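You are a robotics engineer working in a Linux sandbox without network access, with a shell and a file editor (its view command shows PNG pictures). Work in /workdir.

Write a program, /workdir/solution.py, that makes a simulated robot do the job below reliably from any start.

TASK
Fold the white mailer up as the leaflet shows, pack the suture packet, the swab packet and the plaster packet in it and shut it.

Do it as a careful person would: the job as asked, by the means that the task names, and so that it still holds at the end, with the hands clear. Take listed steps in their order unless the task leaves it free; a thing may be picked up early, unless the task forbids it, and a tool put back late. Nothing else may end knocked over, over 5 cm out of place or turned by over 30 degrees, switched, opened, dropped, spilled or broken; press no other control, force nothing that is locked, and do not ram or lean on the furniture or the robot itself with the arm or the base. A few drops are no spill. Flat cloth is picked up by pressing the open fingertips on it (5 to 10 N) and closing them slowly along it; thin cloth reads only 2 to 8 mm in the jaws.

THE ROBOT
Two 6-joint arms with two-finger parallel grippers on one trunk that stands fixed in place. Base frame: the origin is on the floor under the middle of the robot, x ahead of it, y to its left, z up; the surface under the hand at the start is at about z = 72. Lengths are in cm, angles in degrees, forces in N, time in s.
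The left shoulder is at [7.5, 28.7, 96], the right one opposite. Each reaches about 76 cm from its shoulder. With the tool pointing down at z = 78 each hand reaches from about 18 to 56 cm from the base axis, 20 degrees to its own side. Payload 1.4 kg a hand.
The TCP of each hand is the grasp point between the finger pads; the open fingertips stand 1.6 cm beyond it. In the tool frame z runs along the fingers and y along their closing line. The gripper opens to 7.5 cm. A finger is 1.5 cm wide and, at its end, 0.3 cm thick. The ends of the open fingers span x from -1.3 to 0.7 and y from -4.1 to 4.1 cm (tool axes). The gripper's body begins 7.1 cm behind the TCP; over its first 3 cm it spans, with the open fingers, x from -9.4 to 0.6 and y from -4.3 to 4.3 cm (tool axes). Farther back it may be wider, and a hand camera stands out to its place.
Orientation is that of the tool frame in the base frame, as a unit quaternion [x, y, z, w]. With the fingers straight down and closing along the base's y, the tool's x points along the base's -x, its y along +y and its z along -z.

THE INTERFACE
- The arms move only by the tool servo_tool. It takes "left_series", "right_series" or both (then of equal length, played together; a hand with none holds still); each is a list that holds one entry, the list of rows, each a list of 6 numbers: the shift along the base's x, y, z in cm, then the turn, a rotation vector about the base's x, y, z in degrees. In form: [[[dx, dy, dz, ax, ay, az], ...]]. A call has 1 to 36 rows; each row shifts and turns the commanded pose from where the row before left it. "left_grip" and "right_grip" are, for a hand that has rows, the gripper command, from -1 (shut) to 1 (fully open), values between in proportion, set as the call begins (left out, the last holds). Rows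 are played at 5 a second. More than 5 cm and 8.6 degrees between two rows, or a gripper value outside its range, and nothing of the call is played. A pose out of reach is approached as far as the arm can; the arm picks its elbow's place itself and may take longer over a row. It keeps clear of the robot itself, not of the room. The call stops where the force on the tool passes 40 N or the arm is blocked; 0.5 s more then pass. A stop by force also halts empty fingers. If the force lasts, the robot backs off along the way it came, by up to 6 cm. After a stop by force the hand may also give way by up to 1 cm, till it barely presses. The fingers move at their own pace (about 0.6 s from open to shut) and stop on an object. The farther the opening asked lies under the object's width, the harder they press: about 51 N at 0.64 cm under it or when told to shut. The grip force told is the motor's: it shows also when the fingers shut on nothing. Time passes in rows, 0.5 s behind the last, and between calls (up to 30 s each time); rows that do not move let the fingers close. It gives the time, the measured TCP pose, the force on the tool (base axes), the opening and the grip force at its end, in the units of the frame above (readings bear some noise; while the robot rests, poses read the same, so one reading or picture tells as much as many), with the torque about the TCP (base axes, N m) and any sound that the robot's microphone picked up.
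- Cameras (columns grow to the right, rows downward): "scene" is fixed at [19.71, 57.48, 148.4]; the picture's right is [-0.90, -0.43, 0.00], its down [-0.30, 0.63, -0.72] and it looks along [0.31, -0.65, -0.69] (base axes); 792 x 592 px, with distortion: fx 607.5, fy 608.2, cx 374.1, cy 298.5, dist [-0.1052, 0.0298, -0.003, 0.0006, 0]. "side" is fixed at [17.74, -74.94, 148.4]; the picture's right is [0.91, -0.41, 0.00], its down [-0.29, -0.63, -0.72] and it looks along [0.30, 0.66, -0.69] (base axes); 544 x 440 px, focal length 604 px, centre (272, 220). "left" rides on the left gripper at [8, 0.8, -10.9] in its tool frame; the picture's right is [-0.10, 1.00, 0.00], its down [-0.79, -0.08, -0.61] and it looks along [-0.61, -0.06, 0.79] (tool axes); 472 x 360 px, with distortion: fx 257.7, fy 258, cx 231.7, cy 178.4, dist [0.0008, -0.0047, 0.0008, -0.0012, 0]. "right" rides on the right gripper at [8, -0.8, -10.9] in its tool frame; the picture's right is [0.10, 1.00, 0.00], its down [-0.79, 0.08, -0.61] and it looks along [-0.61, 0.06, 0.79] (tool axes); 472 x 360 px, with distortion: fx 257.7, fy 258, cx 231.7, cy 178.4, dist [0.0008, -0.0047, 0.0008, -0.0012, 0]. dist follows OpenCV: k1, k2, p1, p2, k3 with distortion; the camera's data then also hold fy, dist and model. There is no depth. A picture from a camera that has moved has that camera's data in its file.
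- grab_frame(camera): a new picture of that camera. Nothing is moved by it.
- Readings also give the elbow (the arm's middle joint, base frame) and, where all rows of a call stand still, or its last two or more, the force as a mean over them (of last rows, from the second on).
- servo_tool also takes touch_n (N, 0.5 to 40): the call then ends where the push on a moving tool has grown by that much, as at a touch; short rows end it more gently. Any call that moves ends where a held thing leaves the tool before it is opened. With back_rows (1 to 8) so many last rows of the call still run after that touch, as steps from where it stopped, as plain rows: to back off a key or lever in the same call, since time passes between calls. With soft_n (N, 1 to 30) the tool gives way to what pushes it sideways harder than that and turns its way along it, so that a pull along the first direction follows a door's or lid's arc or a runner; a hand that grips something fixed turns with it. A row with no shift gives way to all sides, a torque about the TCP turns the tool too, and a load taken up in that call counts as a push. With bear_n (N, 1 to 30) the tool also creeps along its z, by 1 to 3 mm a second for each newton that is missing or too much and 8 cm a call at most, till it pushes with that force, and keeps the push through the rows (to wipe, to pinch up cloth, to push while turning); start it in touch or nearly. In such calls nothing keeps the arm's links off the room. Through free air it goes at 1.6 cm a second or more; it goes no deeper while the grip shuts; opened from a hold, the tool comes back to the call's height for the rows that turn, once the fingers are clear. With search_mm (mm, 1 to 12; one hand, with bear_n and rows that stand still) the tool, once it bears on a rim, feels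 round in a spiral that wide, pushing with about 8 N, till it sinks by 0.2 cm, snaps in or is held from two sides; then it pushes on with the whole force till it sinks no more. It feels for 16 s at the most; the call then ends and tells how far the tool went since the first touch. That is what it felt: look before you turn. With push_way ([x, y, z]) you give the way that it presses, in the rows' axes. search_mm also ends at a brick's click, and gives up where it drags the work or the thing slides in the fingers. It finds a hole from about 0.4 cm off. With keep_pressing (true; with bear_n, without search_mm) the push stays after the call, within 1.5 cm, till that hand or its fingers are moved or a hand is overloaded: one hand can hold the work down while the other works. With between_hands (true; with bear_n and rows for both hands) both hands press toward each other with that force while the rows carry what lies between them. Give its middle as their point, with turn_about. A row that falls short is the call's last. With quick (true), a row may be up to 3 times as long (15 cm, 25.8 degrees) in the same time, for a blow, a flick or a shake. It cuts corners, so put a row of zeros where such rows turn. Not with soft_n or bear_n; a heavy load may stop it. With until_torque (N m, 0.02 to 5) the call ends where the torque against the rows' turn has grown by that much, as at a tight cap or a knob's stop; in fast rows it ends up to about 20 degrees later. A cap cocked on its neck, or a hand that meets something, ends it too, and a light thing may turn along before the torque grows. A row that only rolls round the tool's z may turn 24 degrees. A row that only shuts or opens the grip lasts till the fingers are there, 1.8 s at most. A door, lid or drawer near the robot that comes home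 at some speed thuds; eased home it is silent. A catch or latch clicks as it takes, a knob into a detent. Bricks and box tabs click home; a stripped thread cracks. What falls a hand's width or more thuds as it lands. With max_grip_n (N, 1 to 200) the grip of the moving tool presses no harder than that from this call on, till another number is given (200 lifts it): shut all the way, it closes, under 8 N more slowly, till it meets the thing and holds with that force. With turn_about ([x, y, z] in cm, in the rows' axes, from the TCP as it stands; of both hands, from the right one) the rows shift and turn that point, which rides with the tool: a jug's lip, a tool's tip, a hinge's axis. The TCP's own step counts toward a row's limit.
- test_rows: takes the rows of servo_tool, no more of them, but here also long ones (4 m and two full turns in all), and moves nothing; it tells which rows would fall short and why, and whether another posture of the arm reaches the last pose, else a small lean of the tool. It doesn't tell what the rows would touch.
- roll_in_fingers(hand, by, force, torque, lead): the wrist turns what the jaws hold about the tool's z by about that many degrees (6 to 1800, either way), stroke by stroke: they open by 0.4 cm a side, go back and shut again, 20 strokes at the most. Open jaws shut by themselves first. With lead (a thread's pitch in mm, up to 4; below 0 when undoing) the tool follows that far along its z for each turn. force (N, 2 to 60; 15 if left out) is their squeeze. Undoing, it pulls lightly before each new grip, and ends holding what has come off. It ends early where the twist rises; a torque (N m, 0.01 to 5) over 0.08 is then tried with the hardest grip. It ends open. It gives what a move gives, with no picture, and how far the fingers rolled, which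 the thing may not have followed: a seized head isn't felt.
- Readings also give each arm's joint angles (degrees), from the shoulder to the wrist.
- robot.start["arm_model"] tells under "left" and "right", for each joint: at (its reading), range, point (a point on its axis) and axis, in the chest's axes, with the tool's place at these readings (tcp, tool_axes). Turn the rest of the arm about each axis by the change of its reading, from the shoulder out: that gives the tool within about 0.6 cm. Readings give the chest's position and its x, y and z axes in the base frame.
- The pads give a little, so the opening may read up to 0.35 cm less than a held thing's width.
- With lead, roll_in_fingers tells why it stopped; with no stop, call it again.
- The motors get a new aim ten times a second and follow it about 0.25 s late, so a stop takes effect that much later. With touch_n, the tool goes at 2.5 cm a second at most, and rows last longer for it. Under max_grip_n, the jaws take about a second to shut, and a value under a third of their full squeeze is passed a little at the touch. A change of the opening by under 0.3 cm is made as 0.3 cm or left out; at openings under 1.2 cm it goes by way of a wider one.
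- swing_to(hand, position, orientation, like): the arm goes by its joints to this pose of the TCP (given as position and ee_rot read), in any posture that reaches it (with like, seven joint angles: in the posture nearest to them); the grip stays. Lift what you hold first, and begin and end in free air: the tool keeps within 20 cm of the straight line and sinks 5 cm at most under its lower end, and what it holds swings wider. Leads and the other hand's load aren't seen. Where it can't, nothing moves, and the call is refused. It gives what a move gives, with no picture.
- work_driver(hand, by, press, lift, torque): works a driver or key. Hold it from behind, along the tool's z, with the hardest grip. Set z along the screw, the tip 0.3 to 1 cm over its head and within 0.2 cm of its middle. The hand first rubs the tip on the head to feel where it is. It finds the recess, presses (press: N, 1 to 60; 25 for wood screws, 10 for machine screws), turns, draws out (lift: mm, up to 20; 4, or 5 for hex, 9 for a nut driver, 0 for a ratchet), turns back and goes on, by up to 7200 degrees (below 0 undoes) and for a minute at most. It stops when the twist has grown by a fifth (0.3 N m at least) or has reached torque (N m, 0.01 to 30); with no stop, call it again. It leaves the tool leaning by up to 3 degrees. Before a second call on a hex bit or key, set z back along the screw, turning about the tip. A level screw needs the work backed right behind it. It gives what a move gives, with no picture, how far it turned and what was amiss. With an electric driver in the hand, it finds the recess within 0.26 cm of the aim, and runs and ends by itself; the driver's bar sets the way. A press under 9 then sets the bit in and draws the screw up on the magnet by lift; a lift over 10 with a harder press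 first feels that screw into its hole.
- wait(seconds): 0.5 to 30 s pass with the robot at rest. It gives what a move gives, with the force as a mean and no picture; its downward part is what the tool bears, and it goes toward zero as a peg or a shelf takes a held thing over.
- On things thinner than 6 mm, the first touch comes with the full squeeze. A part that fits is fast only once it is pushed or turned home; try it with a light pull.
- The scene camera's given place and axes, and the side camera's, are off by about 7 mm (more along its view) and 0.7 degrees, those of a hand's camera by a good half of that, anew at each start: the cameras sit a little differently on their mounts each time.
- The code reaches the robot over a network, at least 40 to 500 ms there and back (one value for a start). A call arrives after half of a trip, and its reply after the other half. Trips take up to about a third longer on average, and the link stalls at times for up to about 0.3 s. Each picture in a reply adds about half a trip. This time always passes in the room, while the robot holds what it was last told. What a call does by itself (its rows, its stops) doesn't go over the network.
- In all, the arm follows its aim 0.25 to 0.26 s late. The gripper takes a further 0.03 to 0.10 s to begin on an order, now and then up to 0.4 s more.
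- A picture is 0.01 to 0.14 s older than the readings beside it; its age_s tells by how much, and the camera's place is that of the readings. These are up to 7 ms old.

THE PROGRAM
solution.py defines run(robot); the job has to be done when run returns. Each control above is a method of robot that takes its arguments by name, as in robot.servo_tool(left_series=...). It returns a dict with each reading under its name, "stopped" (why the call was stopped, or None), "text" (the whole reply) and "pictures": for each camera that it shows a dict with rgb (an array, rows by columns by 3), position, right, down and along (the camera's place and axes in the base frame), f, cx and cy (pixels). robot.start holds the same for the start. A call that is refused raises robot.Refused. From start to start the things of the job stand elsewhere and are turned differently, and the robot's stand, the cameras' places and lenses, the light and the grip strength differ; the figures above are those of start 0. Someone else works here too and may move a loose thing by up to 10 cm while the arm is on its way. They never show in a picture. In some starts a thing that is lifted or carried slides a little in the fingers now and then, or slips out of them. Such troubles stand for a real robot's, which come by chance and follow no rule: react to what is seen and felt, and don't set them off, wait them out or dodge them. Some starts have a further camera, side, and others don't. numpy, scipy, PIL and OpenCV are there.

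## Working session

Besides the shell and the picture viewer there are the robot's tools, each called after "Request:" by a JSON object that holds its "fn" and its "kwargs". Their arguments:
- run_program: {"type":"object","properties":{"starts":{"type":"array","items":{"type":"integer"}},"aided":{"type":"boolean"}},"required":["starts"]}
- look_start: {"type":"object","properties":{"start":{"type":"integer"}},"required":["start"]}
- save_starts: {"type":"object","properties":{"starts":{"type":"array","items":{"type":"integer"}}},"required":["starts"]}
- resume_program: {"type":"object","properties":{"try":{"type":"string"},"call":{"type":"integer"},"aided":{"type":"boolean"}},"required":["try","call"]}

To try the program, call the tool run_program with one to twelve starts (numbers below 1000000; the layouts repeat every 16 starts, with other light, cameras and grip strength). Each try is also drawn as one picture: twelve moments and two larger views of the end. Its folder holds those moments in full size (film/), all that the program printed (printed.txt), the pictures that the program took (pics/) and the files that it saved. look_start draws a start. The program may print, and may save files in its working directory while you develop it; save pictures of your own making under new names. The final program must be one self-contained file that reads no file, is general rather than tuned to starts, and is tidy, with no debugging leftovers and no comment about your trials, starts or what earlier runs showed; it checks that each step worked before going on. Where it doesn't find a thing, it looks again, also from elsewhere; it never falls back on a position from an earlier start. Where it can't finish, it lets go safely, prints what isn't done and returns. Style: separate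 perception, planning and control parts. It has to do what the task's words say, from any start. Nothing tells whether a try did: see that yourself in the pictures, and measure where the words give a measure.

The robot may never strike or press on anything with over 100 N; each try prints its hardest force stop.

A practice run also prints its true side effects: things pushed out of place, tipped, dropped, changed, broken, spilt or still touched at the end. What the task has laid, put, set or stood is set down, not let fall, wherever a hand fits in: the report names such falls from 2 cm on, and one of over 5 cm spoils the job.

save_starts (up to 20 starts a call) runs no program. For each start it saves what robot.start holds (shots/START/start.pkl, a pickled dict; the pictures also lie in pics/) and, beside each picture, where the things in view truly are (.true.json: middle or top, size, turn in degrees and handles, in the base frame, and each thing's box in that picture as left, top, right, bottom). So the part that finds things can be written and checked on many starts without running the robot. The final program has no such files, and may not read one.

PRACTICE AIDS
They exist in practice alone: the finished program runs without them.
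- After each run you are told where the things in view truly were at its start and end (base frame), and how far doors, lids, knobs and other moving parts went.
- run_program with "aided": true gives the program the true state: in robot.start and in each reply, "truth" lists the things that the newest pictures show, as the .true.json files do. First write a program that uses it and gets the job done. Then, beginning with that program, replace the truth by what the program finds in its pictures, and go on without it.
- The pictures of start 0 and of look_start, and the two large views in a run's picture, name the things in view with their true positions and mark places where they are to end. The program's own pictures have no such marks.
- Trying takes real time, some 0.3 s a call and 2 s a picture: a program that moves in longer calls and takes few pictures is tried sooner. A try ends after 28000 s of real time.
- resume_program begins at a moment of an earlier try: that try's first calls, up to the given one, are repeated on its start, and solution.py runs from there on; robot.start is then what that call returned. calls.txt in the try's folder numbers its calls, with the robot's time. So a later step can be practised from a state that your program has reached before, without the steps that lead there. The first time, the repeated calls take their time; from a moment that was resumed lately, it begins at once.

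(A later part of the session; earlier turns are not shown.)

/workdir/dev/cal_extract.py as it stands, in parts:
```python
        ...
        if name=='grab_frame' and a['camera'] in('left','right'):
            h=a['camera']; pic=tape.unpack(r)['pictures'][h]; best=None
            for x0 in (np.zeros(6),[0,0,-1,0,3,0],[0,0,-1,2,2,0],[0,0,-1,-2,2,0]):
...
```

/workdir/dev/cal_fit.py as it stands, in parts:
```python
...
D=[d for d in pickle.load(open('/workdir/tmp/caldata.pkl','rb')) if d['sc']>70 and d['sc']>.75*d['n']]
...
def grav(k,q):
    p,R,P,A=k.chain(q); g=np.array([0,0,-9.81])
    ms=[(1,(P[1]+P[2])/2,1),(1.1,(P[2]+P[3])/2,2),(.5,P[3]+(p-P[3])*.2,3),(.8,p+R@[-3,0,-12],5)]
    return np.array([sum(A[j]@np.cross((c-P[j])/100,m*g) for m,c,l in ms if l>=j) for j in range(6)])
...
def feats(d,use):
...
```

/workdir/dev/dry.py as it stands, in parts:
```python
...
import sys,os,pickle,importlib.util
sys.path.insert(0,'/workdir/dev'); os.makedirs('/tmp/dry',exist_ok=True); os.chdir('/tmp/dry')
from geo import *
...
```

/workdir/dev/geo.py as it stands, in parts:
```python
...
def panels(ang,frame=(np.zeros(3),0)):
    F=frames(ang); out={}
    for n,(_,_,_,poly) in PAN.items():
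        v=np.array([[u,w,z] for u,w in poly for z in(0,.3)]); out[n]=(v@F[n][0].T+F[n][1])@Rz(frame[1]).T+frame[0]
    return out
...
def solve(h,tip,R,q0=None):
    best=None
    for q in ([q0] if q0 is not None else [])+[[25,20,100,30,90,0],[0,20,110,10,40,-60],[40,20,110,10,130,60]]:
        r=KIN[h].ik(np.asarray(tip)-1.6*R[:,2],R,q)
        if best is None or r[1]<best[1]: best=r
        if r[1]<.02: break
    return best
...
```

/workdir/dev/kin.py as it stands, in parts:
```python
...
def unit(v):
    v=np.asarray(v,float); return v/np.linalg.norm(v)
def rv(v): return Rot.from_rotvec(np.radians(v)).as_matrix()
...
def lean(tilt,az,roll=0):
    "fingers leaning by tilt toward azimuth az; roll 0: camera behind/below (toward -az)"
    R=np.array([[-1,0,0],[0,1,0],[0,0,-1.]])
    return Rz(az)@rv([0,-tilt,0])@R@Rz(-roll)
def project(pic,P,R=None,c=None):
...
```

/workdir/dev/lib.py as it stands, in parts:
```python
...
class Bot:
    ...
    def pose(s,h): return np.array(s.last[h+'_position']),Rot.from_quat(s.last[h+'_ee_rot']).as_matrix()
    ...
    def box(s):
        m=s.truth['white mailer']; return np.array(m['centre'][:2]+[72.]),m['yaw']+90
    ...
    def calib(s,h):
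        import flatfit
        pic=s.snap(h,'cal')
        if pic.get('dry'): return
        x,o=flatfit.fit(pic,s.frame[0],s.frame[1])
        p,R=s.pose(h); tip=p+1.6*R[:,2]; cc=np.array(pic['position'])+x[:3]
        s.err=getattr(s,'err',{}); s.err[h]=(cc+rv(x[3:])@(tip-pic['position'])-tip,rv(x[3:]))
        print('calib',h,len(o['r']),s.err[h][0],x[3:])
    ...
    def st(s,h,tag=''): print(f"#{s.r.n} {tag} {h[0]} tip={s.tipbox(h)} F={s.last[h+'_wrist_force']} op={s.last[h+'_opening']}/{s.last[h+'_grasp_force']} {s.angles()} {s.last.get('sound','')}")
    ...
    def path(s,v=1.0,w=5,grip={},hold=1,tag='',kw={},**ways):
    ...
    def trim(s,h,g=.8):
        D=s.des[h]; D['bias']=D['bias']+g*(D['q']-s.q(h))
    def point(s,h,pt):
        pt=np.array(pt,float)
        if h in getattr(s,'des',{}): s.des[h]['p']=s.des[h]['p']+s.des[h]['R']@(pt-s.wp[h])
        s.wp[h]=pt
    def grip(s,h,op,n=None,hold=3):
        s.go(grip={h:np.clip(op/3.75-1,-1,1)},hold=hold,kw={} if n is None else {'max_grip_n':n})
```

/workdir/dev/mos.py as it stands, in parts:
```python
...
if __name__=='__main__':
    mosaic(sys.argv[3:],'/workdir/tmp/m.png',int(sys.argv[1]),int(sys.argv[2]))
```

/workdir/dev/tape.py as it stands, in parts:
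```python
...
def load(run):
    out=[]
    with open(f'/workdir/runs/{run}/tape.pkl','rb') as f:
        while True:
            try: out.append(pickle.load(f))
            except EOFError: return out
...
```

```bash
cd /workdir/dev; cat > /tmp/a.py <<'E'
import sys; sys.path.insert(0,'/workdir/dev')
from cal_fit import *
def linkR(k,q):
    R=np.eye(3); out=[R]
    for i in range(6): R=R@rod(k.ax[i],np.radians(q[i]-k.at[i])); out.append(R)
    return out
def cands(d):
    C={}; k=KIN[d['h']]; P=d['Pj'];A=d['Aj']; q=np.radians(d['q']); Rs=linkR(k,d['q'])
    fr=[np.eye(3)]
    for i in range(5):
        a=A[i]; b=P[i+1]-P[i]; b=b-a*(a@b)
        if np.linalg.norm(b)<.5: b=A[i+1]-a*(a@A[i+1])
        b=unit(b); fr.append(np.c_[b,np.cross(a,b),a])
    for i in range(6):
        for j,n in enumerate('bca'):
            e=fr[i][:,j]; C[f't{i}{n}']=np.r_[e,0,0,0]; C[f'r{i}{n}']=np.r_[np.cross(e,d['c0']-P[i])*np.pi/180,e]
        Jc=d['J'][:,i]
        C[f'g{i}']=Jc*d['tau'][i]; C[f'sg{i}']=Jc*np.tanh(d['tau'][i]/.1); C[f'dir{i}']=Jc*np.tanh((d['q']-d['qprev'])[i]/1.)
        for m in(1,2): C[f'sin{m}_{i}']=Jc*np.sin(m*q[i]); C[f'cos{m}_{i}']=Jc*np.cos(m*q[i])
    al=np.array(d['pic']['along']); z=(d['c0'][2]-72)/-al[2] if al[2]<-.3 else 25
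    C['focal']=np.r_[al*np.mean((d['P']-d['c0'])@al)/100,0,0,0]
    C['scale']=np.r_[(d['c0']-d['c']-[5,0,0])/100,0,0,0]
    return C
keys=sorted({(d['h'],d['run']) for d in D})
for d in D: d['cand']=cands(d); d['f0'],s0=feats(d,['blank'])
def solve2(shared,own):
    n0=len(s0)+len(own); N=len(keys)*n0+len(shared); A=[];y=[];T=[];F_=[]
    for d in D:
        F=np.zeros((6,N)); i=keys.index((d['h'],d['run']))
        F[:,i*n0:(i+1)*n0]=np.column_stack([d['f0']]+[d['cand'][n] for n in own])
        for j,n in enumerate(shared): F[:,len(keys)*n0+j]=d['cand'][n]
        A.append(d['W']@F); y.append(d['W']@d['x']); F_.append(F)
    A=np.vstack(A);y=np.concatenate(y); s=np.r_[np.tile(np.r_[s0,[.7]*len(own)],len(keys)),[1]*len(shared)]
    w=np.linalg.solve(A.T@A+np.diag(1/s**2),A.T@y)
    tip=np.sqrt(np.mean([(d['T']@(d['x']-F@w))**2 for d,F in zip(D,F_)],0))
    return np.sum((A@w-y)**2),w,tip,n0
sh=[];own=[]; names=list(D[0]['cand'])
cur=solve2(sh,own)[0]
for it in range(22):
    o=[((cur-solve2(sh+[n],own)[0]),n,0) for n in names if n not in sh+own]+[((cur-solve2(sh,own+[n])[0])/2.5,n,1) for n in names if n not in own]
    g,n,t=max(o); (own if t else sh).append(n); cur,w,tip,n0=solve2(sh,own); print(n,'own' if t else 'shared','chi %.2f'%np.sqrt(cur/len(D)/6),tip)
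print(dict(zip(sh,np.round(w[len(keys)*n0:],2).tolist())),own)
for i,k in enumerate(keys): print(k,w[i*n0:i*n0+6],w[i*n0+6:i*n0+12],w[i*n0+15:(i+1)*n0])
E
time python3 /tmp/a.py
```

```text
dir0 shared chi 2.86 [0.1  0.12 0.14]
sg3 shared chi 2.70 [0.09 0.12 0.14]
r0c own chi 2.40 [0.09 0.12 0.12]
dir4 shared chi 2.22 [0.08 0.12 0.11]
dir1 shared chi 2.13 [0.08 0.12 0.1 ]
dir5 shared chi 2.07 [0.08 0.12 0.1 ]
t0a shared chi 2.01 [0.08 0.12 0.1 ]
t1a shared chi 1.97 [0.08 0.12 0.09]
g4 shared chi 1.94 [0.08 0.12 0.09]
t4b shared chi 1.90 [0.08 0.12 0.1 ]
r5a shared chi 1.86 [0.08 0.11 0.09]
t0c shared chi 1.83 [0.08 0.11 0.09]
scale own chi 1.77 [0.08 0.11 0.09]
dir3 shared chi 1.75 [0.08 0.11 0.09]
t0b own chi 1.72 [0.08 0.1  0.09]
cos2_0 shared chi 1.70 [0.07 0.1  0.09]
r0b own chi 1.67 [0.07 0.1  0.08]
sin1_1 shared chi 1.65 [0.07 0.1  0.08]
g3 shared chi 1.62 [0.07 0.1  0.08]
dir2 shared chi 1.61 [0.07 0.1  0.08]
t3b own chi 1.58 [0.07 0.1  0.08]
t1c own chi 1.56 [0.07 0.1  0.08]
{'dir0': -0.18, 'sg3': 0.14, 'dir4': -0.1, 'dir1': -0.08, 'dir5': -0.07, 't0a': -0.06, 't1a': 0.19, 'g4': 1.12, 't4b': -0.06, 'r5a': -1.73, 't0c': -0.2, 'dir3': -0.04, 'cos2_0': -0.11, 'sin1_1': 0.4, 'g3': 0.38, 'dir2': -0.04} ['r0c', 'scale', 't0b', 'r0b', 't3b', 't1c']
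('left', '019_start10') [-0.78 -0.64  0.35  3.3   1.55  0.73] [ 0.17  0.26  0.05  0.46 -0.51 -0.21] [ 0.09 -0.73  1.   -0.08  0.09  0.09]
('left', '019_start26') [-1.1  -0.61  0.29  3.37  1.64  0.74] [ 0.26 -0.33 -0.21 -0.08  0.25  0.04] [ 0.04 -0.64  0.54 -0.01  0.11  0.13]
('left', '019_start3') [-0.02  0.94 -0.6   0.23  0.39 -3.81] [-0.42  0.41 -0.12  0.29  0.05  0.14] [-1.19  0.03 -0.18  0.02  0.03 -0.13]
('left', '019_start9') [-0.68  0.18  0.37  1.86 -0.18  0.02] [-0.63  0.08  0.5   0.08  0.06  0.06] [-0.71  0.19  0.83  0.32 -0.04 -0.04]
('right', '019_start10') [ 0.97  0.84  0.12 -0.11  3.17  1.05] [ 0.46  0.15 -0.19 -0.1  -0.36 -0.  ] [-1.31 -0.08  0.06 -0.    0.25 -0.07]
('right', '019_start26') [ 1.01  0.89  0.22 -0.32  3.1   1.57] [ 0.21 -0.06  0.23 -0.13  0.46  0.04] [-1.4  -0.05 -0.03  0.02  0.24 -0.15]
('right', '019_start3') [-0.65  0.43 -0.17 -2.92  0.96  2.12] [-0.05  0.33 -0.21 -0.33  0.41  0.07] [-0.83 -0.69 -1.75  0.31  0.07 -0.07]
('right', '019_start9') [ 0.28  0.5   0.08 -0.63  2.37 -2.49] [ 0.11 -0.08 -0.3   0.38  0.05 -0.13] [-0.84 -0.77 -0.32  0.19  0.13  0.04]
real	1m3.569s
user	2m1.933s
sys	0m0.448s
```

```bash
cd /workdir
cat > solution.py <<'E'
import sys; sys.path.insert(0,'/workdir/dev')
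from lib import *
np.set_printoptions(precision=2,suppress=True,linewidth=200)
def run(robot):
    b=Bot(robot); b.frame=b.box(); h='right'
    ang=lambda: b.fresh.get('white mailer right inner wall',{}).get('now')
    try:
        R0=lean(0,0,0); Rt=lambda a: rv([-a,0,0])@R0
        b.path(right=((-2,-17,12),R0),v=3,w=7); b.trim(h); b.path(right=((-2,-18,8),R0)); b.calib(h)
        b.point(h,(-.3,3.75,1.6)); b.path(right=((0,-15.5,2.5),Rt(-3))); b.calib(h); b.trim(h,.5)
        b.path(right=((0,-15.5,1.0),Rt(-3)));b.trim(h,.5)
        b.path(right=[((0,-15.5,.3),Rt(-3)),((0,-15.5,.3),Rt(-4),(0,0,-12))],v=.4)
        b.grip(h,0,7,8); b.st(h,'shut')
        b.point(h,(-.3,b.last['right_opening']/2,1.6)); p=b.des[h]['p']
        b.path(right=[(p,Rt(50),(0,0,-12))],w=3); a=ang()
        b.grip(h,7.5,200); print(a,'->',ang())
    except SystemExit: pass
E
```

```text
(no output)
```

Request:
{"fn": "run_program", "kwargs": {"starts": [0,7,8,26,42], "aided": true}}

```text
start 0: the program ran to its end; ended at 24 s after 10 calls; force stops 0; side effects: kit box right inner is still touched; picture: runs/020_start0/film.png
truly, at the start (base frame, cm): white mailer middle [43.9, -9.8, 72.1], turned -96.0 degrees; suture packet middle [37.3, 21.8, 72.8], turned -168.0 degrees; white mailer inside top [44.3, -9.9, 72.3], turned -96.0 degrees; swab packet middle [52.5, 19.5, 72.8], turned -168.0 degrees; plaster packet middle [55.4, -38.9, 72.8], turned -78.0 degrees; white mailer left front ear middle [36.9, 2.4, 72.1], turned to -0.0 degrees (shut 90.0, open 0.0); white mailer front wall middle [35.5, -8.9, 72.1], turned to 0.0 degrees (shut 90.0, open 0.0); white mailer right front ear middle [34.3, -20.2, 72.1], turned to -0.0 degrees (shut 90.0, open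 0.0); white mailer right outer wall middle [42.5, -22.3, 72.1], turned to -0.0 degrees (shut 90.0, open 0.0); white mailer left wall top middle [45.7, 6.1, 72.1], turned to 0.0 degrees (shut 90.0, open 0.0); white mailer left inner wall middle [46.1, 9.5, 72.1], turned to 0.0 degrees (shut 90.0, open 0.0); white mailer left outer wall middle [45.4, 2.6, 72.1], turned to -0.0 degrees (shut 90.0, open 0.0); white mailer right wall top middle [42.1, -25.7, 72.1], turned to 0.0 degrees (shut 90.0, open 0.0); white mailer right inner wall middle [41.8, -29.1, 72.1], turned to 0.0 degrees (shut 90.0, open 0.0); white mailer back wall middle [52.5, -10.8, 72.1], turned to -0.0 degrees (shut 90.0, open 0.0); white mailer right back ear middle [51.0, -22.1, 72.1], turned to 0.0 degrees (shut 90.0, open 0.0)
truly, at the end (base frame, cm): white mailer middle [42.9, -9.3, 72.2], turned -95.0 degrees; suture packet middle [37.3, 21.8, 72.8], turned -168.0 degrees; white mailer inside top [43.3, -9.3, 72.3], turned -95.0 degrees; swab packet middle [52.5, 19.5, 72.8], turned -168.0 degrees; plaster packet middle [55.4, -38.9, 72.8], turned -78.0 degrees; white mailer right inner wall middle [41.3, -28.7, 72.1], turned to 0.1 degrees (shut 90.0, open 0.0); white mailer right wall top middle [41.6, -25.2, 72.1], turned to -0.1 degrees (shut 90.0, open 0.0); white mailer right outer wall middle [41.9, -21.8, 72.2], turned to -0.0 degrees (shut 90.0, open 0.0); white mailer right back ear middle [50.4, -21.3, 72.2], turned to 0.0 degrees (shut 90.0, open 0.0); white mailer right front ear middle [33.6, -20.0, 72.2], turned to 0.0 degrees (shut 90.0, open 0.0); white mailer right lid wing middle [58.9, -21.2, 72.2], turned to 0.0 degrees (shut 90.0, open 0.0); white mailer back wall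 middle [51.4, -10.0, 72.2], turned to -0.0 degrees (shut 90.0, open 0.0); white mailer front wall middle [34.4, -8.6, 72.2], turned to 0.0 degrees (shut 90.0, open 0.0); white mailer lid middle [59.8, -10.7, 72.2], turned to 0.0 degrees (shut 90.0, open 0.0); white mailer left front ear middle [35.5, 2.7, 72.2], turned to 0.0 degrees (shut 90.0, open 0.0); white mailer left wall top middle [44.2, 6.6, 72.2], turned to 0.0 degrees (shut 90.0, open 0.0)
truly, parts that move: white mailer left front ear turns from 90 (shut) to 0 (open) degrees: -0 at the start, -0 to -0 on the way, 0 at the end; white mailer front wall turns from 90 (shut) to 0 (open) degrees: 0 at the start, 0 to 0 on the way, 0 at the end; white mailer right front ear turns from 90 (shut) to 0 (open) degrees: -0 at the start, -0 to -0 on the way, 0 at the end; white mailer right outer wall turns from 90 (shut) to 0 (open) degrees: -0 at the start, -0 to -0 on the way, -0 at the end; white mailer left wall top turns from 90 (shut) to 0 (open) degrees: 0 at the start, 0 to 0 on the way, 0 at the end; white mailer left inner wall turns from 90 (shut) to 0 (open) degrees: 0 at the start, 0 to 0 on the way, 0 at the end; white mailer left outer wall turns from 90 (shut) to 0 (open) degrees: -0 at the start, -0 to -0 on the way, -0 at the end; white mailer right wall top turns from 90 (shut) to 0 (open) degrees: 0 at the start, -0.1 to 0 on the way, -0.1 at the end
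calib right 156 [ 0.11 -0.09  0.64] [ 1.75 -4.64  2.39]
calib right 82 [0.02 0.61 0.79] [-11.22  -6.8    1.4 ]
#8 shut r tip=[  0.58 -17.9    1.13] F=[0.7, -5.7, 24.7] op=0.0/14.8  box [43.9, -10.0, 72.2] -96.0 t0 
0.0 -> 0.1

start 7: the program ran to its end; ended at 26 s after 10 calls; force stops 0; side effects: kit box right roll is still touched; picture: runs/020_start7/film.png
truly, at the start (base frame, cm): white mailer middle [38.3, -6.4, 72.1], turned -110.0 degrees; suture packet middle [30.8, 24.3, 72.8], turned 155.0 degrees; white mailer inside top [38.7, -6.6, 72.3], turned -110.0 degrees; swab packet middle [50.4, 27.7, 72.8], turned 53.0 degrees; plaster packet middle [54.0, -43.2, 72.8], turned -11.0 degrees; white mailer left front ear middle [34.2, 7.1, 72.1], turned to -0.0 degrees (shut 90.0, open 0.0); white mailer left inner wall middle [44.8, 11.9, 72.1], turned to 0.0 degrees (shut 90.0, open 0.0); white mailer left wall top middle [43.7, 8.6, 72.1], turned to 0.0 degrees (shut 90.0, open 0.0); white mailer left outer wall middle [42.5, 5.3, 72.1], turned to -0.0 degrees (shut 90.0, open 0.0); white mailer right front ear middle [26.6, -14.3, 72.1], turned to -0.0 degrees (shut 90.0, open 0.0); white mailer right outer wall middle [34.1, -18.2, 72.1], turned to -0.0 degrees (shut 90.0, open 0.0); white mailer right wall top middle [33.0, -21.5, 72.1], turned to 0.0 degrees (shut 90.0, open 0.0); white mailer front wall middle [30.3, -3.6, 72.1], turned to 0.0 degrees (shut 90.0, open 0.0); suture hank middle [28.8, 41.1, 75.7], turned -90.0 degrees; white mailer right inner wall middle [31.8, -24.7, 72.1], turned to 0.0 degrees (shut 90.0, open 0.0); white mailer left back ear middle [50.0, 1.5, 72.1], turned to 0.0 degrees (shut 90.0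, open 0.0)
truly, at the end (base frame, cm): white mailer middle [38.1, -6.7, 72.2], turned -109.0 degrees; suture packet middle [30.8, 24.3, 72.8], turned 155.0 degrees; white mailer inside top [38.5, -6.9, 72.3], turned -109.0 degrees; swab packet middle [50.4, 27.7, 72.8], turned 53.0 degrees; plaster packet middle [54.0, -43.2, 72.8], turned -11.0 degrees; white mailer right inner wall middle [31.8, -24.8, 73.3], turned to 22.7 degrees (shut 90.0, open 0.0); white mailer right wall top middle [32.8, -21.8, 72.1], turned to -0.3 degrees (shut 90.0, open 0.0); white mailer right outer wall middle [34.0, -18.5, 72.2], turned to 0.0 degrees (shut 90.0, open 0.0); white mailer right back ear middle [42.3, -20.3, 72.2], turned to -0.0 degrees (shut 90.0, open 0.0); white mailer right front ear middle [26.4, -14.7, 72.2], turned to 0.0 degrees (shut 90.0, open 0.0); white mailer right lid wing middle [50.6, -22.3, 72.2], turned to 0.0 degrees (shut 90.0, open 0.0); white mailer back wall middle [46.2, -9.6, 72.2], turned to -0.0 degrees (shut 90.0, open 0.0); white mailer front wall middle [30.1, -3.9, 72.2], turned to 0.0 degrees (shut 90.0, open 0.0); white mailer left inner wall middle [44.6, 11.6, 72.2], turned to 0.0 degrees (shut 90.0, open 0.0); white mailer left front ear middle [34.0, 6.8, 72.2], turned to 0.0 degrees (shut 90.0, open 0.0); white mailer left wall top middle [43.4, 8.3, 72.2], turned to 0.0 degrees (shut 90.0, open 0.0)
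truly, parts that move: white mailer left front ear turns from 90 (shut) to 0 (open) degrees: -0 at the start, -0 to -0 on the way, 0 at the end; white mailer left inner wall turns from 90 (shut) to 0 (open) degrees: 0 at the start, 0 to 0 on the way, 0 at the end; white mailer left wall top turns from 90 (shut) to 0 (open) degrees: 0 at the start, 0 to 0 on the way, 0 at the end; white mailer left outer wall turns from 90 (shut) to 0 (open) degrees: -0 at the start, -0 to -0 on the way, -0 at the end; white mailer right front ear turns from 90 (shut) to 0 (open) degrees: -0 at the start, -0 to -0 on the way, 0 at the end; white mailer right outer wall turns from 90 (shut) to 0 (open) degrees: -0 at the start, -0 to -0 on the way, 0 at the end; white mailer right wall top turns from 90 (shut) to 0 (open) degrees: 0 at the start, -0.3 to 1.6 on the way, -0.3 at the end; white mailer front wall turns from 90 (shut) to 0 (open) degrees: 0 at the start, 0 to 0 on the way, 0 at the end
calib right 147 [-0.25  0.01  0.29] [-1.41  0.07 -1.4 ]
calib right 113 [-0.25  0.08  0.15] [-1.76  0.22 -1.59]
#8 shut r tip=[ -0.15 -16.26   0.42] F=[0.8, -1.2, 21.9] op=5.55/7.9  box [38.1, -6.8, 72.2] -109.0 t0 
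52.5 -> 22.7

start 8: the program ran to its end; ended at 26 s after 10 calls; force stops 0; side effects: kit box right roll is still touched; picture: runs/020_start8/film.png
truly, at the start (base frame, cm): white mailer middle [42.1, -14.9, 72.1], turned -74.0 degrees; suture packet middle [33.6, 25.2, 72.8], turned -100.0 degrees; white mailer inside top [42.5, -14.8, 72.3], turned -74.0 degrees; swab packet middle [52.8, 10.4, 72.8], turned -84.0 degrees; plaster packet middle [39.6, -47.2, 72.8], turned 67.0 degrees; white mailer left inner wall middle [36.8, 3.7, 72.1], turned to -0.0 degrees (shut 90.0, open 0.0); white mailer left front ear middle [30.9, -6.3, 72.1], turned to -0.0 degrees (shut 90.0, open 0.0); white mailer left wall top middle [37.7, 0.4, 72.1], turned to -0.0 degrees (shut 90.0, open 0.0); white mailer left outer wall middle [38.7, -2.9, 72.1], turned to -0.0 degrees (shut 90.0, open 0.0); white mailer right front ear middle [37.2, -28.2, 72.1], turned to -0.0 degrees (shut 90.0, open 0.0); white mailer front wall middle [33.9, -17.3, 72.1], turned to 0.0 degrees (shut 90.0, open 0.0); white mailer left back ear middle [47.1, -1.7, 72.2], turned to 0.0 degrees (shut 90.0, open 0.0); white mailer right outer wall middle [45.6, -27.0, 72.1], turned to -0.0 degrees (shut 90.0, open 0.0); white mailer right wall top middle [46.5, -30.3, 72.1], turned to -0.0 degrees (shut 90.0, open 0.0); white mailer right inner wall middle [47.5, -33.6, 72.1], turned to -0.0 degrees (shut 90.0, open 0.0); white mailer right back ear middle [53.4, -23.6, 72.2], turned to -0.0 degrees (shut 90.0, open 0.0)
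truly, at the end (base frame, cm): white mailer middle [42.2, -15.4, 72.2], turned -74.0 degrees; suture packet middle [33.6, 25.2, 72.8], turned -100.0 degrees; white mailer inside top [42.6, -15.3, 72.3], turned -74.0 degrees; swab packet middle [52.8, 10.4, 72.8], turned -84.0 degrees; plaster packet middle [39.6, -47.2, 72.8], turned 67.0 degrees; white mailer right inner wall middle [47.6, -33.8, 73.3], turned to 23.1 degrees (shut 90.0, open 0.0); white mailer right wall top middle [46.7, -30.7, 72.1], turned to -0.4 degrees (shut 90.0, open 0.0); white mailer right outer wall middle [45.7, -27.4, 72.2], turned to -0.0 degrees (shut 90.0, open 0.0); white mailer right front ear middle [37.3, -28.7, 72.2], turned to -0.0 degrees (shut 90.0, open 0.0); white mailer right back ear middle [53.4, -24.0, 72.2], turned to 0.0 degrees (shut 90.0, open 0.0); white mailer right lid wing middle [61.4, -20.7, 72.2], turned to 0.0 degrees (shut 90.0, open 0.0); white mailer front wall middle [34.0, -17.8, 72.2], turned to 0.0 degrees (shut 90.0, open 0.0); white mailer back wall middle [50.4, -13.0, 72.2], turned to -0.0 degrees (shut 90.0, open 0.0); white mailer left inner wall middle [36.8, 3.2, 72.2], turned to -0.0 degrees (shut 90.0, open 0.0); white mailer left front ear middle [30.9, -6.8, 72.2], turned to 0.0 degrees (shut 90.0, open 0.0); white mailer left wall top middle [37.7, -0.1, 72.2], turned to -0.0 degrees (shut 90.0, open 0.0)
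truly, parts that move: white mailer left inner wall turns from 90 (shut) to 0 (open) degrees: -0 at the start, -0 to -0 on the way, -0 at the end; white mailer left front ear turns from 90 (shut) to 0 (open) degrees: -0 at the start, -0 to -0 on the way, 0 at the end; white mailer left wall top turns from 90 (shut) to 0 (open) degrees: -0 at the start, -0 to -0 on the way, -0 at the end; white mailer left outer wall turns from 90 (shut) to 0 (open) degrees: -0 at the start, -0 to -0 on the way, -0 at the end; white mailer right front ear turns from 90 (shut) to 0 (open) degrees: -0 at the start, -0 to -0 on the way, -0 at the end; white mailer front wall turns from 90 (shut) to 0 (open) degrees: 0 at the start, 0 to 0 on the way, 0 at the end; white mailer left back ear turns from 90 (shut) to 0 (open) degrees: 0 at the start, 0 to 0 on the way, 0 at the end; white mailer right outer wall turns from 90 (shut) to 0 (open) degrees: -0 at the start, -0 to -0 on the way, -0 at the end
calib right 139 [0.05 0.1  0.2 ] [-0.36 -0.8  -1.16]
calib right 111 [-0.01  0.16  0.01] [-0.52 -1.09 -1.31]
#8 shut r tip=[ -0.21 -16.36   0.14] F=[-3.5, 1.3, 14.5] op=5.36/5.0  box [42.2, -15.4, 72.2] -74.0 t0 
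53.7 -> 23.1

start 26: the program ran to its end; ended at 24 s after 10 calls; force stops 0; side effects: kit box right roll is still touched; picture: runs/020_start26/film.png
truly, at the start (base frame, cm): white mailer middle [39.2, -7.0, 72.1], turned -89.0 degrees; suture packet middle [35.2, 26.6, 72.8], turned 143.0 degrees; white mailer inside top [39.6, -7.0, 72.3], turned -89.0 degrees; swab packet middle [55.9, 17.0, 72.8], turned -37.0 degrees; plaster packet middle [63.1, -27.2, 72.8], turned -47.0 degrees; white mailer left inner wall middle [39.0, 12.4, 72.1], turned to 0.0 degrees (shut 90.0, open 0.0); white mailer right outer wall middle [39.3, -19.5, 72.1], turned to -0.0 degrees (shut 90.0, open 0.0); white mailer left wall top middle [39.0, 9.0, 72.1], turned to 0.0 degrees (shut 90.0, open 0.0); white mailer right front ear middle [30.9, -18.5, 72.1], turned to -0.0 degrees (shut 90.0, open 0.0); white mailer front wall middle [30.7, -7.1, 72.1], turned to 0.0 degrees (shut 90.0, open 0.0); white mailer right wall top middle [39.3, -23.0, 72.1], turned to 0.0 degrees (shut 90.0, open 0.0); white mailer left outer wall middle [39.1, 5.5, 72.1], turned to -0.0 degrees (shut 90.0, open 0.0); white mailer right back ear middle [47.7, -18.3, 72.1], turned to 0.0 degrees (shut 90.0, open 0.0); white mailer left front ear middle [30.7, 4.3, 72.1], turned to -0.0 degrees (shut 90.0, open 0.0); white mailer back wall middle [47.8, -6.9, 72.1], turned to -0.0 degrees (shut 90.0, open 0.0); white mailer right inner wall middle [39.4, -26.4, 72.1], turned to 0.0 degrees (shut 90.0, open 0.0)
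truly, at the end (base frame, cm): white mailer middle [39.2, -6.9, 72.2], turned -89.0 degrees; suture packet middle [35.2, 26.6, 72.8], turned 143.0 degrees; white mailer inside top [39.6, -6.9, 72.3], turned -89.0 degrees; swab packet middle [55.9, 17.0, 72.8], turned -37.0 degrees; plaster packet middle [63.1, -27.2, 72.8], turned -47.0 degrees; white mailer right inner wall middle [39.4, -26.1, 73.2], turned to 20.2 degrees (shut 90.0, open 0.0); white mailer right wall top middle [39.3, -22.9, 72.1], turned to -0.3 degrees (shut 90.0, open 0.0); white mailer right outer wall middle [39.3, -19.4, 72.2], turned to 0.0 degrees (shut 90.0, open 0.0); white mailer right front ear middle [30.9, -18.4, 72.2], turned to 0.1 degrees (shut 90.0, open 0.0); white mailer right back ear middle [47.7, -18.2, 72.2], turned to 0.0 degrees (shut 90.0, open 0.0); white mailer right lid wing middle [56.2, -17.3, 72.2], turned to 0.0 degrees (shut 90.0, open 0.0); white mailer front wall middle [30.6, -7.0, 72.2], turned to 0.0 degrees (shut 90.0, open 0.0); white mailer back wall middle [47.7, -6.8, 72.1], turned to -0.0 degrees (shut 90.0, open 0.0); white mailer left inner wall middle [39.0, 12.5, 72.2], turned to 0.0 degrees (shut 90.0, open 0.0); white mailer left wall top middle [39.0, 9.1, 72.2], turned to 0.0 degrees (shut 90.0, open 0.0); white mailer left outer wall middle [39.0, 5.6, 72.2], turned to 0.0 degrees (shut 90.0, open 0.0)
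truly, parts that move: white mailer left inner wall turns from 90 (shut) to 0 (open) degrees: 0 at the start, 0 to 0 on the way, 0 at the end; white mailer right outer wall turns from 90 (shut) to 0 (open) degrees: -0 at the start, -0 to -0 on the way, 0 at the end; white mailer left wall top turns from 90 (shut) to 0 (open) degrees: 0 at the start, 0 to 0 on the way, 0 at the end; white mailer right front ear turns from 90 (shut) to 0 (open) degrees: -0 at the start, -0 to 0.1 on the way, 0.1 at the end; white mailer front wall turns from 90 (shut) to 0 (open) degrees: 0 at the start, 0 to 0 on the way, 0 at the end; white mailer right wall top turns from 90 (shut) to 0 (open) degrees: 0 at the start, -0.3 to 4.5 on the way, -0.3 at the end; white mailer left outer wall turns from 90 (shut) to 0 (open) degrees: -0 at the start, -0 to -0 on the way, 0 at the end; white mailer right back ear turns from 90 (shut) to 0 (open) degrees: 0 at the start, 0 to 0 on the way, 0 at the end
calib right 150 [-0.04 -0.27 -0.05] [-1.18  0.15 -0.32]
calib right 114 [-0.1  -0.17 -0.15] [-1.46  0.14 -0.55]
#8 shut r tip=[ -0.16 -15.83  -0.04] F=[1.8, 2.1, 17.5] op=6.61/4.1  box [39.1, -7.3, 72.2] -89.0 t0 
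49.5 -> 20.2

start 42: the program ran to its end; ended at 26 s after 10 calls; force stops 0; side effects: kit box right roll is still touched; picture: runs/020_start42/film.png
truly, at the start (base frame, cm): white mailer middle [39.2, -7.0, 72.1], turned -89.0 degrees; suture packet middle [35.2, 26.6, 72.8], turned 143.0 degrees; white mailer inside top [39.6, -7.0, 72.3], turned -89.0 degrees; swab packet middle [55.9, 17.0, 72.8], turned -37.0 degrees; plaster packet middle [63.1, -27.2, 72.8], turned -47.0 degrees; white mailer left inner wall middle [39.0, 12.4, 72.1], turned to 0.0 degrees (shut 90.0, open 0.0); white mailer right front ear middle [30.9, -18.5, 72.1], turned to -0.0 degrees (shut 90.0, open 0.0); white mailer left front ear middle [30.7, 4.3, 72.1], turned to -0.0 degrees (shut 90.0, open 0.0); white mailer left wall top middle [39.0, 9.0, 72.1], turned to 0.0 degrees (shut 90.0, open 0.0); white mailer left outer wall middle [39.1, 5.5, 72.1], turned to -0.0 degrees (shut 90.0, open 0.0); white mailer front wall middle [30.7, -7.1, 72.1], turned to 0.0 degrees (shut 90.0, open 0.0); white mailer right outer wall middle [39.3, -19.5, 72.1], turned to -0.0 degrees (shut 90.0, open 0.0); white mailer right wall top middle [39.3, -23.0, 72.1], turned to 0.0 degrees (shut 90.0, open 0.0); white mailer right inner wall middle [39.4, -26.4, 72.1], turned to 0.0 degrees (shut 90.0, open 0.0); white mailer left back ear middle [47.5, 4.4, 72.1], turned to 0.0 degrees (shut 90.0, open 0.0); white mailer right back ear middle [47.7, -18.3, 72.1], turned to 0.0 degrees (shut 90.0, open 0.0)
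truly, at the end (base frame, cm): white mailer middle [39.0, -7.3, 72.2], turned -89.0 degrees; suture packet middle [35.2, 26.6, 72.8], turned 143.0 degrees; white mailer inside top [39.4, -7.3, 72.3], turned -89.0 degrees; swab packet middle [55.9, 17.0, 72.8], turned -37.0 degrees; plaster packet middle [63.1, -27.2, 72.8], turned -47.0 degrees; white mailer right inner wall middle [39.4, -26.4, 73.4], turned to 23.3 degrees (shut 90.0, open 0.0); white mailer right wall top middle [39.3, -23.2, 72.1], turned to -0.3 degrees (shut 90.0, open 0.0); white mailer right outer wall middle [39.3, -19.8, 72.2], turned to 0.0 degrees (shut 90.0, open 0.0); white mailer right back ear middle [47.7, -18.5, 72.2], turned to 0.0 degrees (shut 90.0, open 0.0); white mailer right front ear middle [30.8, -18.8, 72.2], turned to 0.0 degrees (shut 90.0, open 0.0); white mailer right lid wing middle [56.2, -17.5, 72.2], turned to 0.0 degrees (shut 90.0, open 0.0); white mailer back wall middle [47.6, -7.1, 72.2], turned to -0.0 degrees (shut 90.0, open 0.0); white mailer front wall middle [30.5, -7.4, 72.2], turned to 0.0 degrees (shut 90.0, open 0.0); white mailer lid middle [56.0, -6.9, 72.2], turned to 0.0 degrees (shut 90.0, open 0.0); white mailer left inner wall middle [38.7, 12.1, 72.2], turned to 0.0 degrees (shut 90.0, open 0.0); white mailer left wall top middle [38.7, 8.7, 72.2], turned to 0.0 degrees (shut 90.0, open 0.0)
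truly, parts that move: white mailer left inner wall turns from 90 (shut) to 0 (open) degrees: 0 at the start, 0 to 0 on the way, 0 at the end; white mailer right front ear turns from 90 (shut) to 0 (open) degrees: -0 at the start, -0 to -0 on the way, 0 at the end; white mailer left front ear turns from 90 (shut) to 0 (open) degrees: -0 at the start, -0 to -0 on the way, 0 at the end; white mailer left wall top turns from 90 (shut) to 0 (open) degrees: 0 at the start, 0 to 0 on the way, 0 at the end; white mailer left outer wall turns from 90 (shut) to 0 (open) degrees: -0 at the start, -0 to -0 on the way, -0 at the end; white mailer front wall turns from 90 (shut) to 0 (open) degrees: 0 at the start, 0 to 0 on the way, 0 at the end; white mailer right outer wall turns from 90 (shut) to 0 (open) degrees: -0 at the start, -0 to -0 on the way, 0 at the end; white mailer right wall top turns from 90 (shut) to 0 (open) degrees: 0 at the start, -0.4 to 0.3 on the way, -0.3 at the end
calib right 150 [ 0.04 -0.38  0.63] [-1.71 -0.18 -0.16]
calib right 116 [-0.01 -0.35  0.46] [-2.09 -0.37 -0.44]
#8 shut r tip=[  0.   -16.31   0.54] F=[0.7, -1.1, 21.3] op=5.56/5.9  box [39.2, -7.2, 72.2] -89.0 t0 
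54.2 -> 23.3
```

```bash
cd /workdir
cat > /tmp/a.py <<'E'
import sys; sys.path.insert(0,'/workdir/dev')
from cal_fit import *
import tape
for run in ('019_start9','019_start3','019_start10','019_start26'):
  T=tape.load(run); st=T[0][2]
  for h in('left','right'):
    k=Kin(st,h); p=np.array(st[h+'_position']);R=Rot.from_quat(st[h+'_ee_rot']).as_matrix(); q=np.array(st[h+'_joint angles'])[J]; R0=R.copy(); rec=[]; o=np.zeros(6); fke=[]
    for name,a,r in T[1:]:
        if name=='servo_tool' and h+'_series' in a:
            for row in a[h+'_series'][0]:
                p=p+row[:3]; R=rv(row[3:])@R; q1=k.ik(p,R,q)[0]; o=np.clip(o+(q1-q)/1.0,-1,1); q=q1
            qr=np.array(r[h+'_joint angles'])[J]
            if np.abs(a[h+'_series'][0][-1]).max()==0: rec.append((q,qr,o.copy(),R.copy())); fke.append(k.fk(qr)[0]-r[h+'_position'])
    A=[];y=[]
    for q,qr,o,R in rec:
        Jm=k.jac(q); Jm[:3]*=np.pi/180; Ji=np.linalg.inv(Jm); tau=grav(k,q)
        A.append(np.c_[-np.diag(o),np.diag(tau),Ji[:,:3],Ji[:,3:]@R]); y.append(qr-q)
    A=np.vstack(A);y=np.concatenate(y); w=np.linalg.solve(A.T@A+.02*np.eye(18),A.T@y)
    print(run,h,'lag',w[:6],'sag',w[6:12],'off',w[12:],'res',np.sqrt(((A@w-y).reshape(-1,6)**2).mean(0)),'fk',np.abs(fke).max().round(2))
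print(grav(k,q),q)
E
python3 /tmp/a.py
```

```text
019_start9 left lag [0.32 1.16 0.88 0.8  0.67 0.73] sag [ 0.    0.01  0.01  0.09  1.57 -0.07] off [-0.08  0.09 -0.12 -0.12  0.27 -0.08] res [0.14 0.22 0.25 0.26 0.19 0.15] fk 0.09
019_start9 right lag [0.36 1.16 0.79 0.58 0.73 0.74] sag [ 0.    0.02 -0.01  0.45  1.34  0.39] off [-0.03 -0.08 -0.01  0.05 -0.1   0.04] res [0.15 0.37 0.31 0.24 0.15 0.17] fk 0.06
019_start3 left lag [0.43 1.2  0.82 0.7  0.71 0.7 ] sag [ 0.    0.03 -0.01  0.2   1.07  0.91] off [-0.12  0.02 -0.06 -0.08  0.03 -0.07] res [0.14 0.2  0.26 0.3  0.21 0.14] fk 0.06
019_start3 right lag [0.36 1.22 0.97 0.86 0.71 0.67] sag [ 0.    0.02 -0.01  0.36  1.56  0.02] off [-0.09 -0.06 -0.01  0.03  0.01  0.06] res [0.14 0.35 0.21 0.24 0.14 0.13] fk 0.07
019_start10 left lag [0.38 1.08 0.95 0.87 0.66 0.62] sag [ 0.    0.01 -0.01  0.63  1.07  0.75] off [-0.11  0.03 -0.12 -0.17  0.03 -0.08] res [0.16 0.21 0.22 0.36 0.21 0.13] fk 0.08
019_start10 right lag [0.32 1.2  0.82 0.71 0.65 0.8 ] sag [0.   0.01 0.02 0.29 1.39 0.15] off [-0.06 -0.02 -0.04 -0.05 -0.11  0.01] res [0.19 0.39 0.3  0.26 0.15 0.19] fk 0.06
019_start26 left lag [0.35 1.08 0.8  0.85 0.65 0.57] sag [ 0.    0.03 -0.    0.03  1.63  0.5 ] off [-0.16  0.03 -0.03 -0.09  0.07  0.  ] res [0.18 0.24 0.29 0.35 0.2  0.18] fk 0.07
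019_start26 right lag [0.25 1.16 0.82 0.74 0.64 0.72] sag [0.   0.02 0.02 0.29 1.03 0.7 ] off [ 0.02 -0.04  0.04  0.13 -0.14  0.11] res [0.2  0.4  0.59 0.48 0.18 0.18] fk 0.05
[ 0.   11.13  4.61  0.05  0.11 -0.01] [30.33 60.25 48.3  65.61 88.27 61.65]
```

```bash
cd /workdir/dev; cat > /tmp/a.py <<'E'
import sys; sys.path.insert(0,'/workdir/dev')
from geo import *
ims=[]
for s in range(16):
    st=pickle.load(open(f'/workdir/shots/{s}/start.pkl','rb')); pic=st['pictures']['scene']; k=3.2
    X,Y=np.meshgrid(np.arange(100,5,-1/k),np.arange(70,-70,-1/k),indexing='ij'); P=np.c_[X.ravel(),Y.ravel(),0*X.ravel()+72]
    px=project(pic,P).astype(np.float32).reshape(*X.shape,2); im=cv2.remap(np.ascontiguousarray(pic['rgb'][:,:,::-1]),px[...,0],px[...,1],1)
    f=lambda x,y:(int((70-y)*k),int((100-x)*k))
    for v in panels({},(np.array([38,0,72.]),0)).values(): cv2.polylines(im,[cv2.convexHull(np.array([f(*p[:2]) for p in v]))],True,(0,0,255),1)
    cv2.putText(im,str(s),(5,20),0,.7,(0,255,255),2); ims.append(im)
cv2.imwrite('/workdir/tmp/m.png',np.vstack([np.hstack(ims[i:i+4]) for i in range(0,16,4)]))
E
python3 /tmp/a.py
```

```text
(no output)
```

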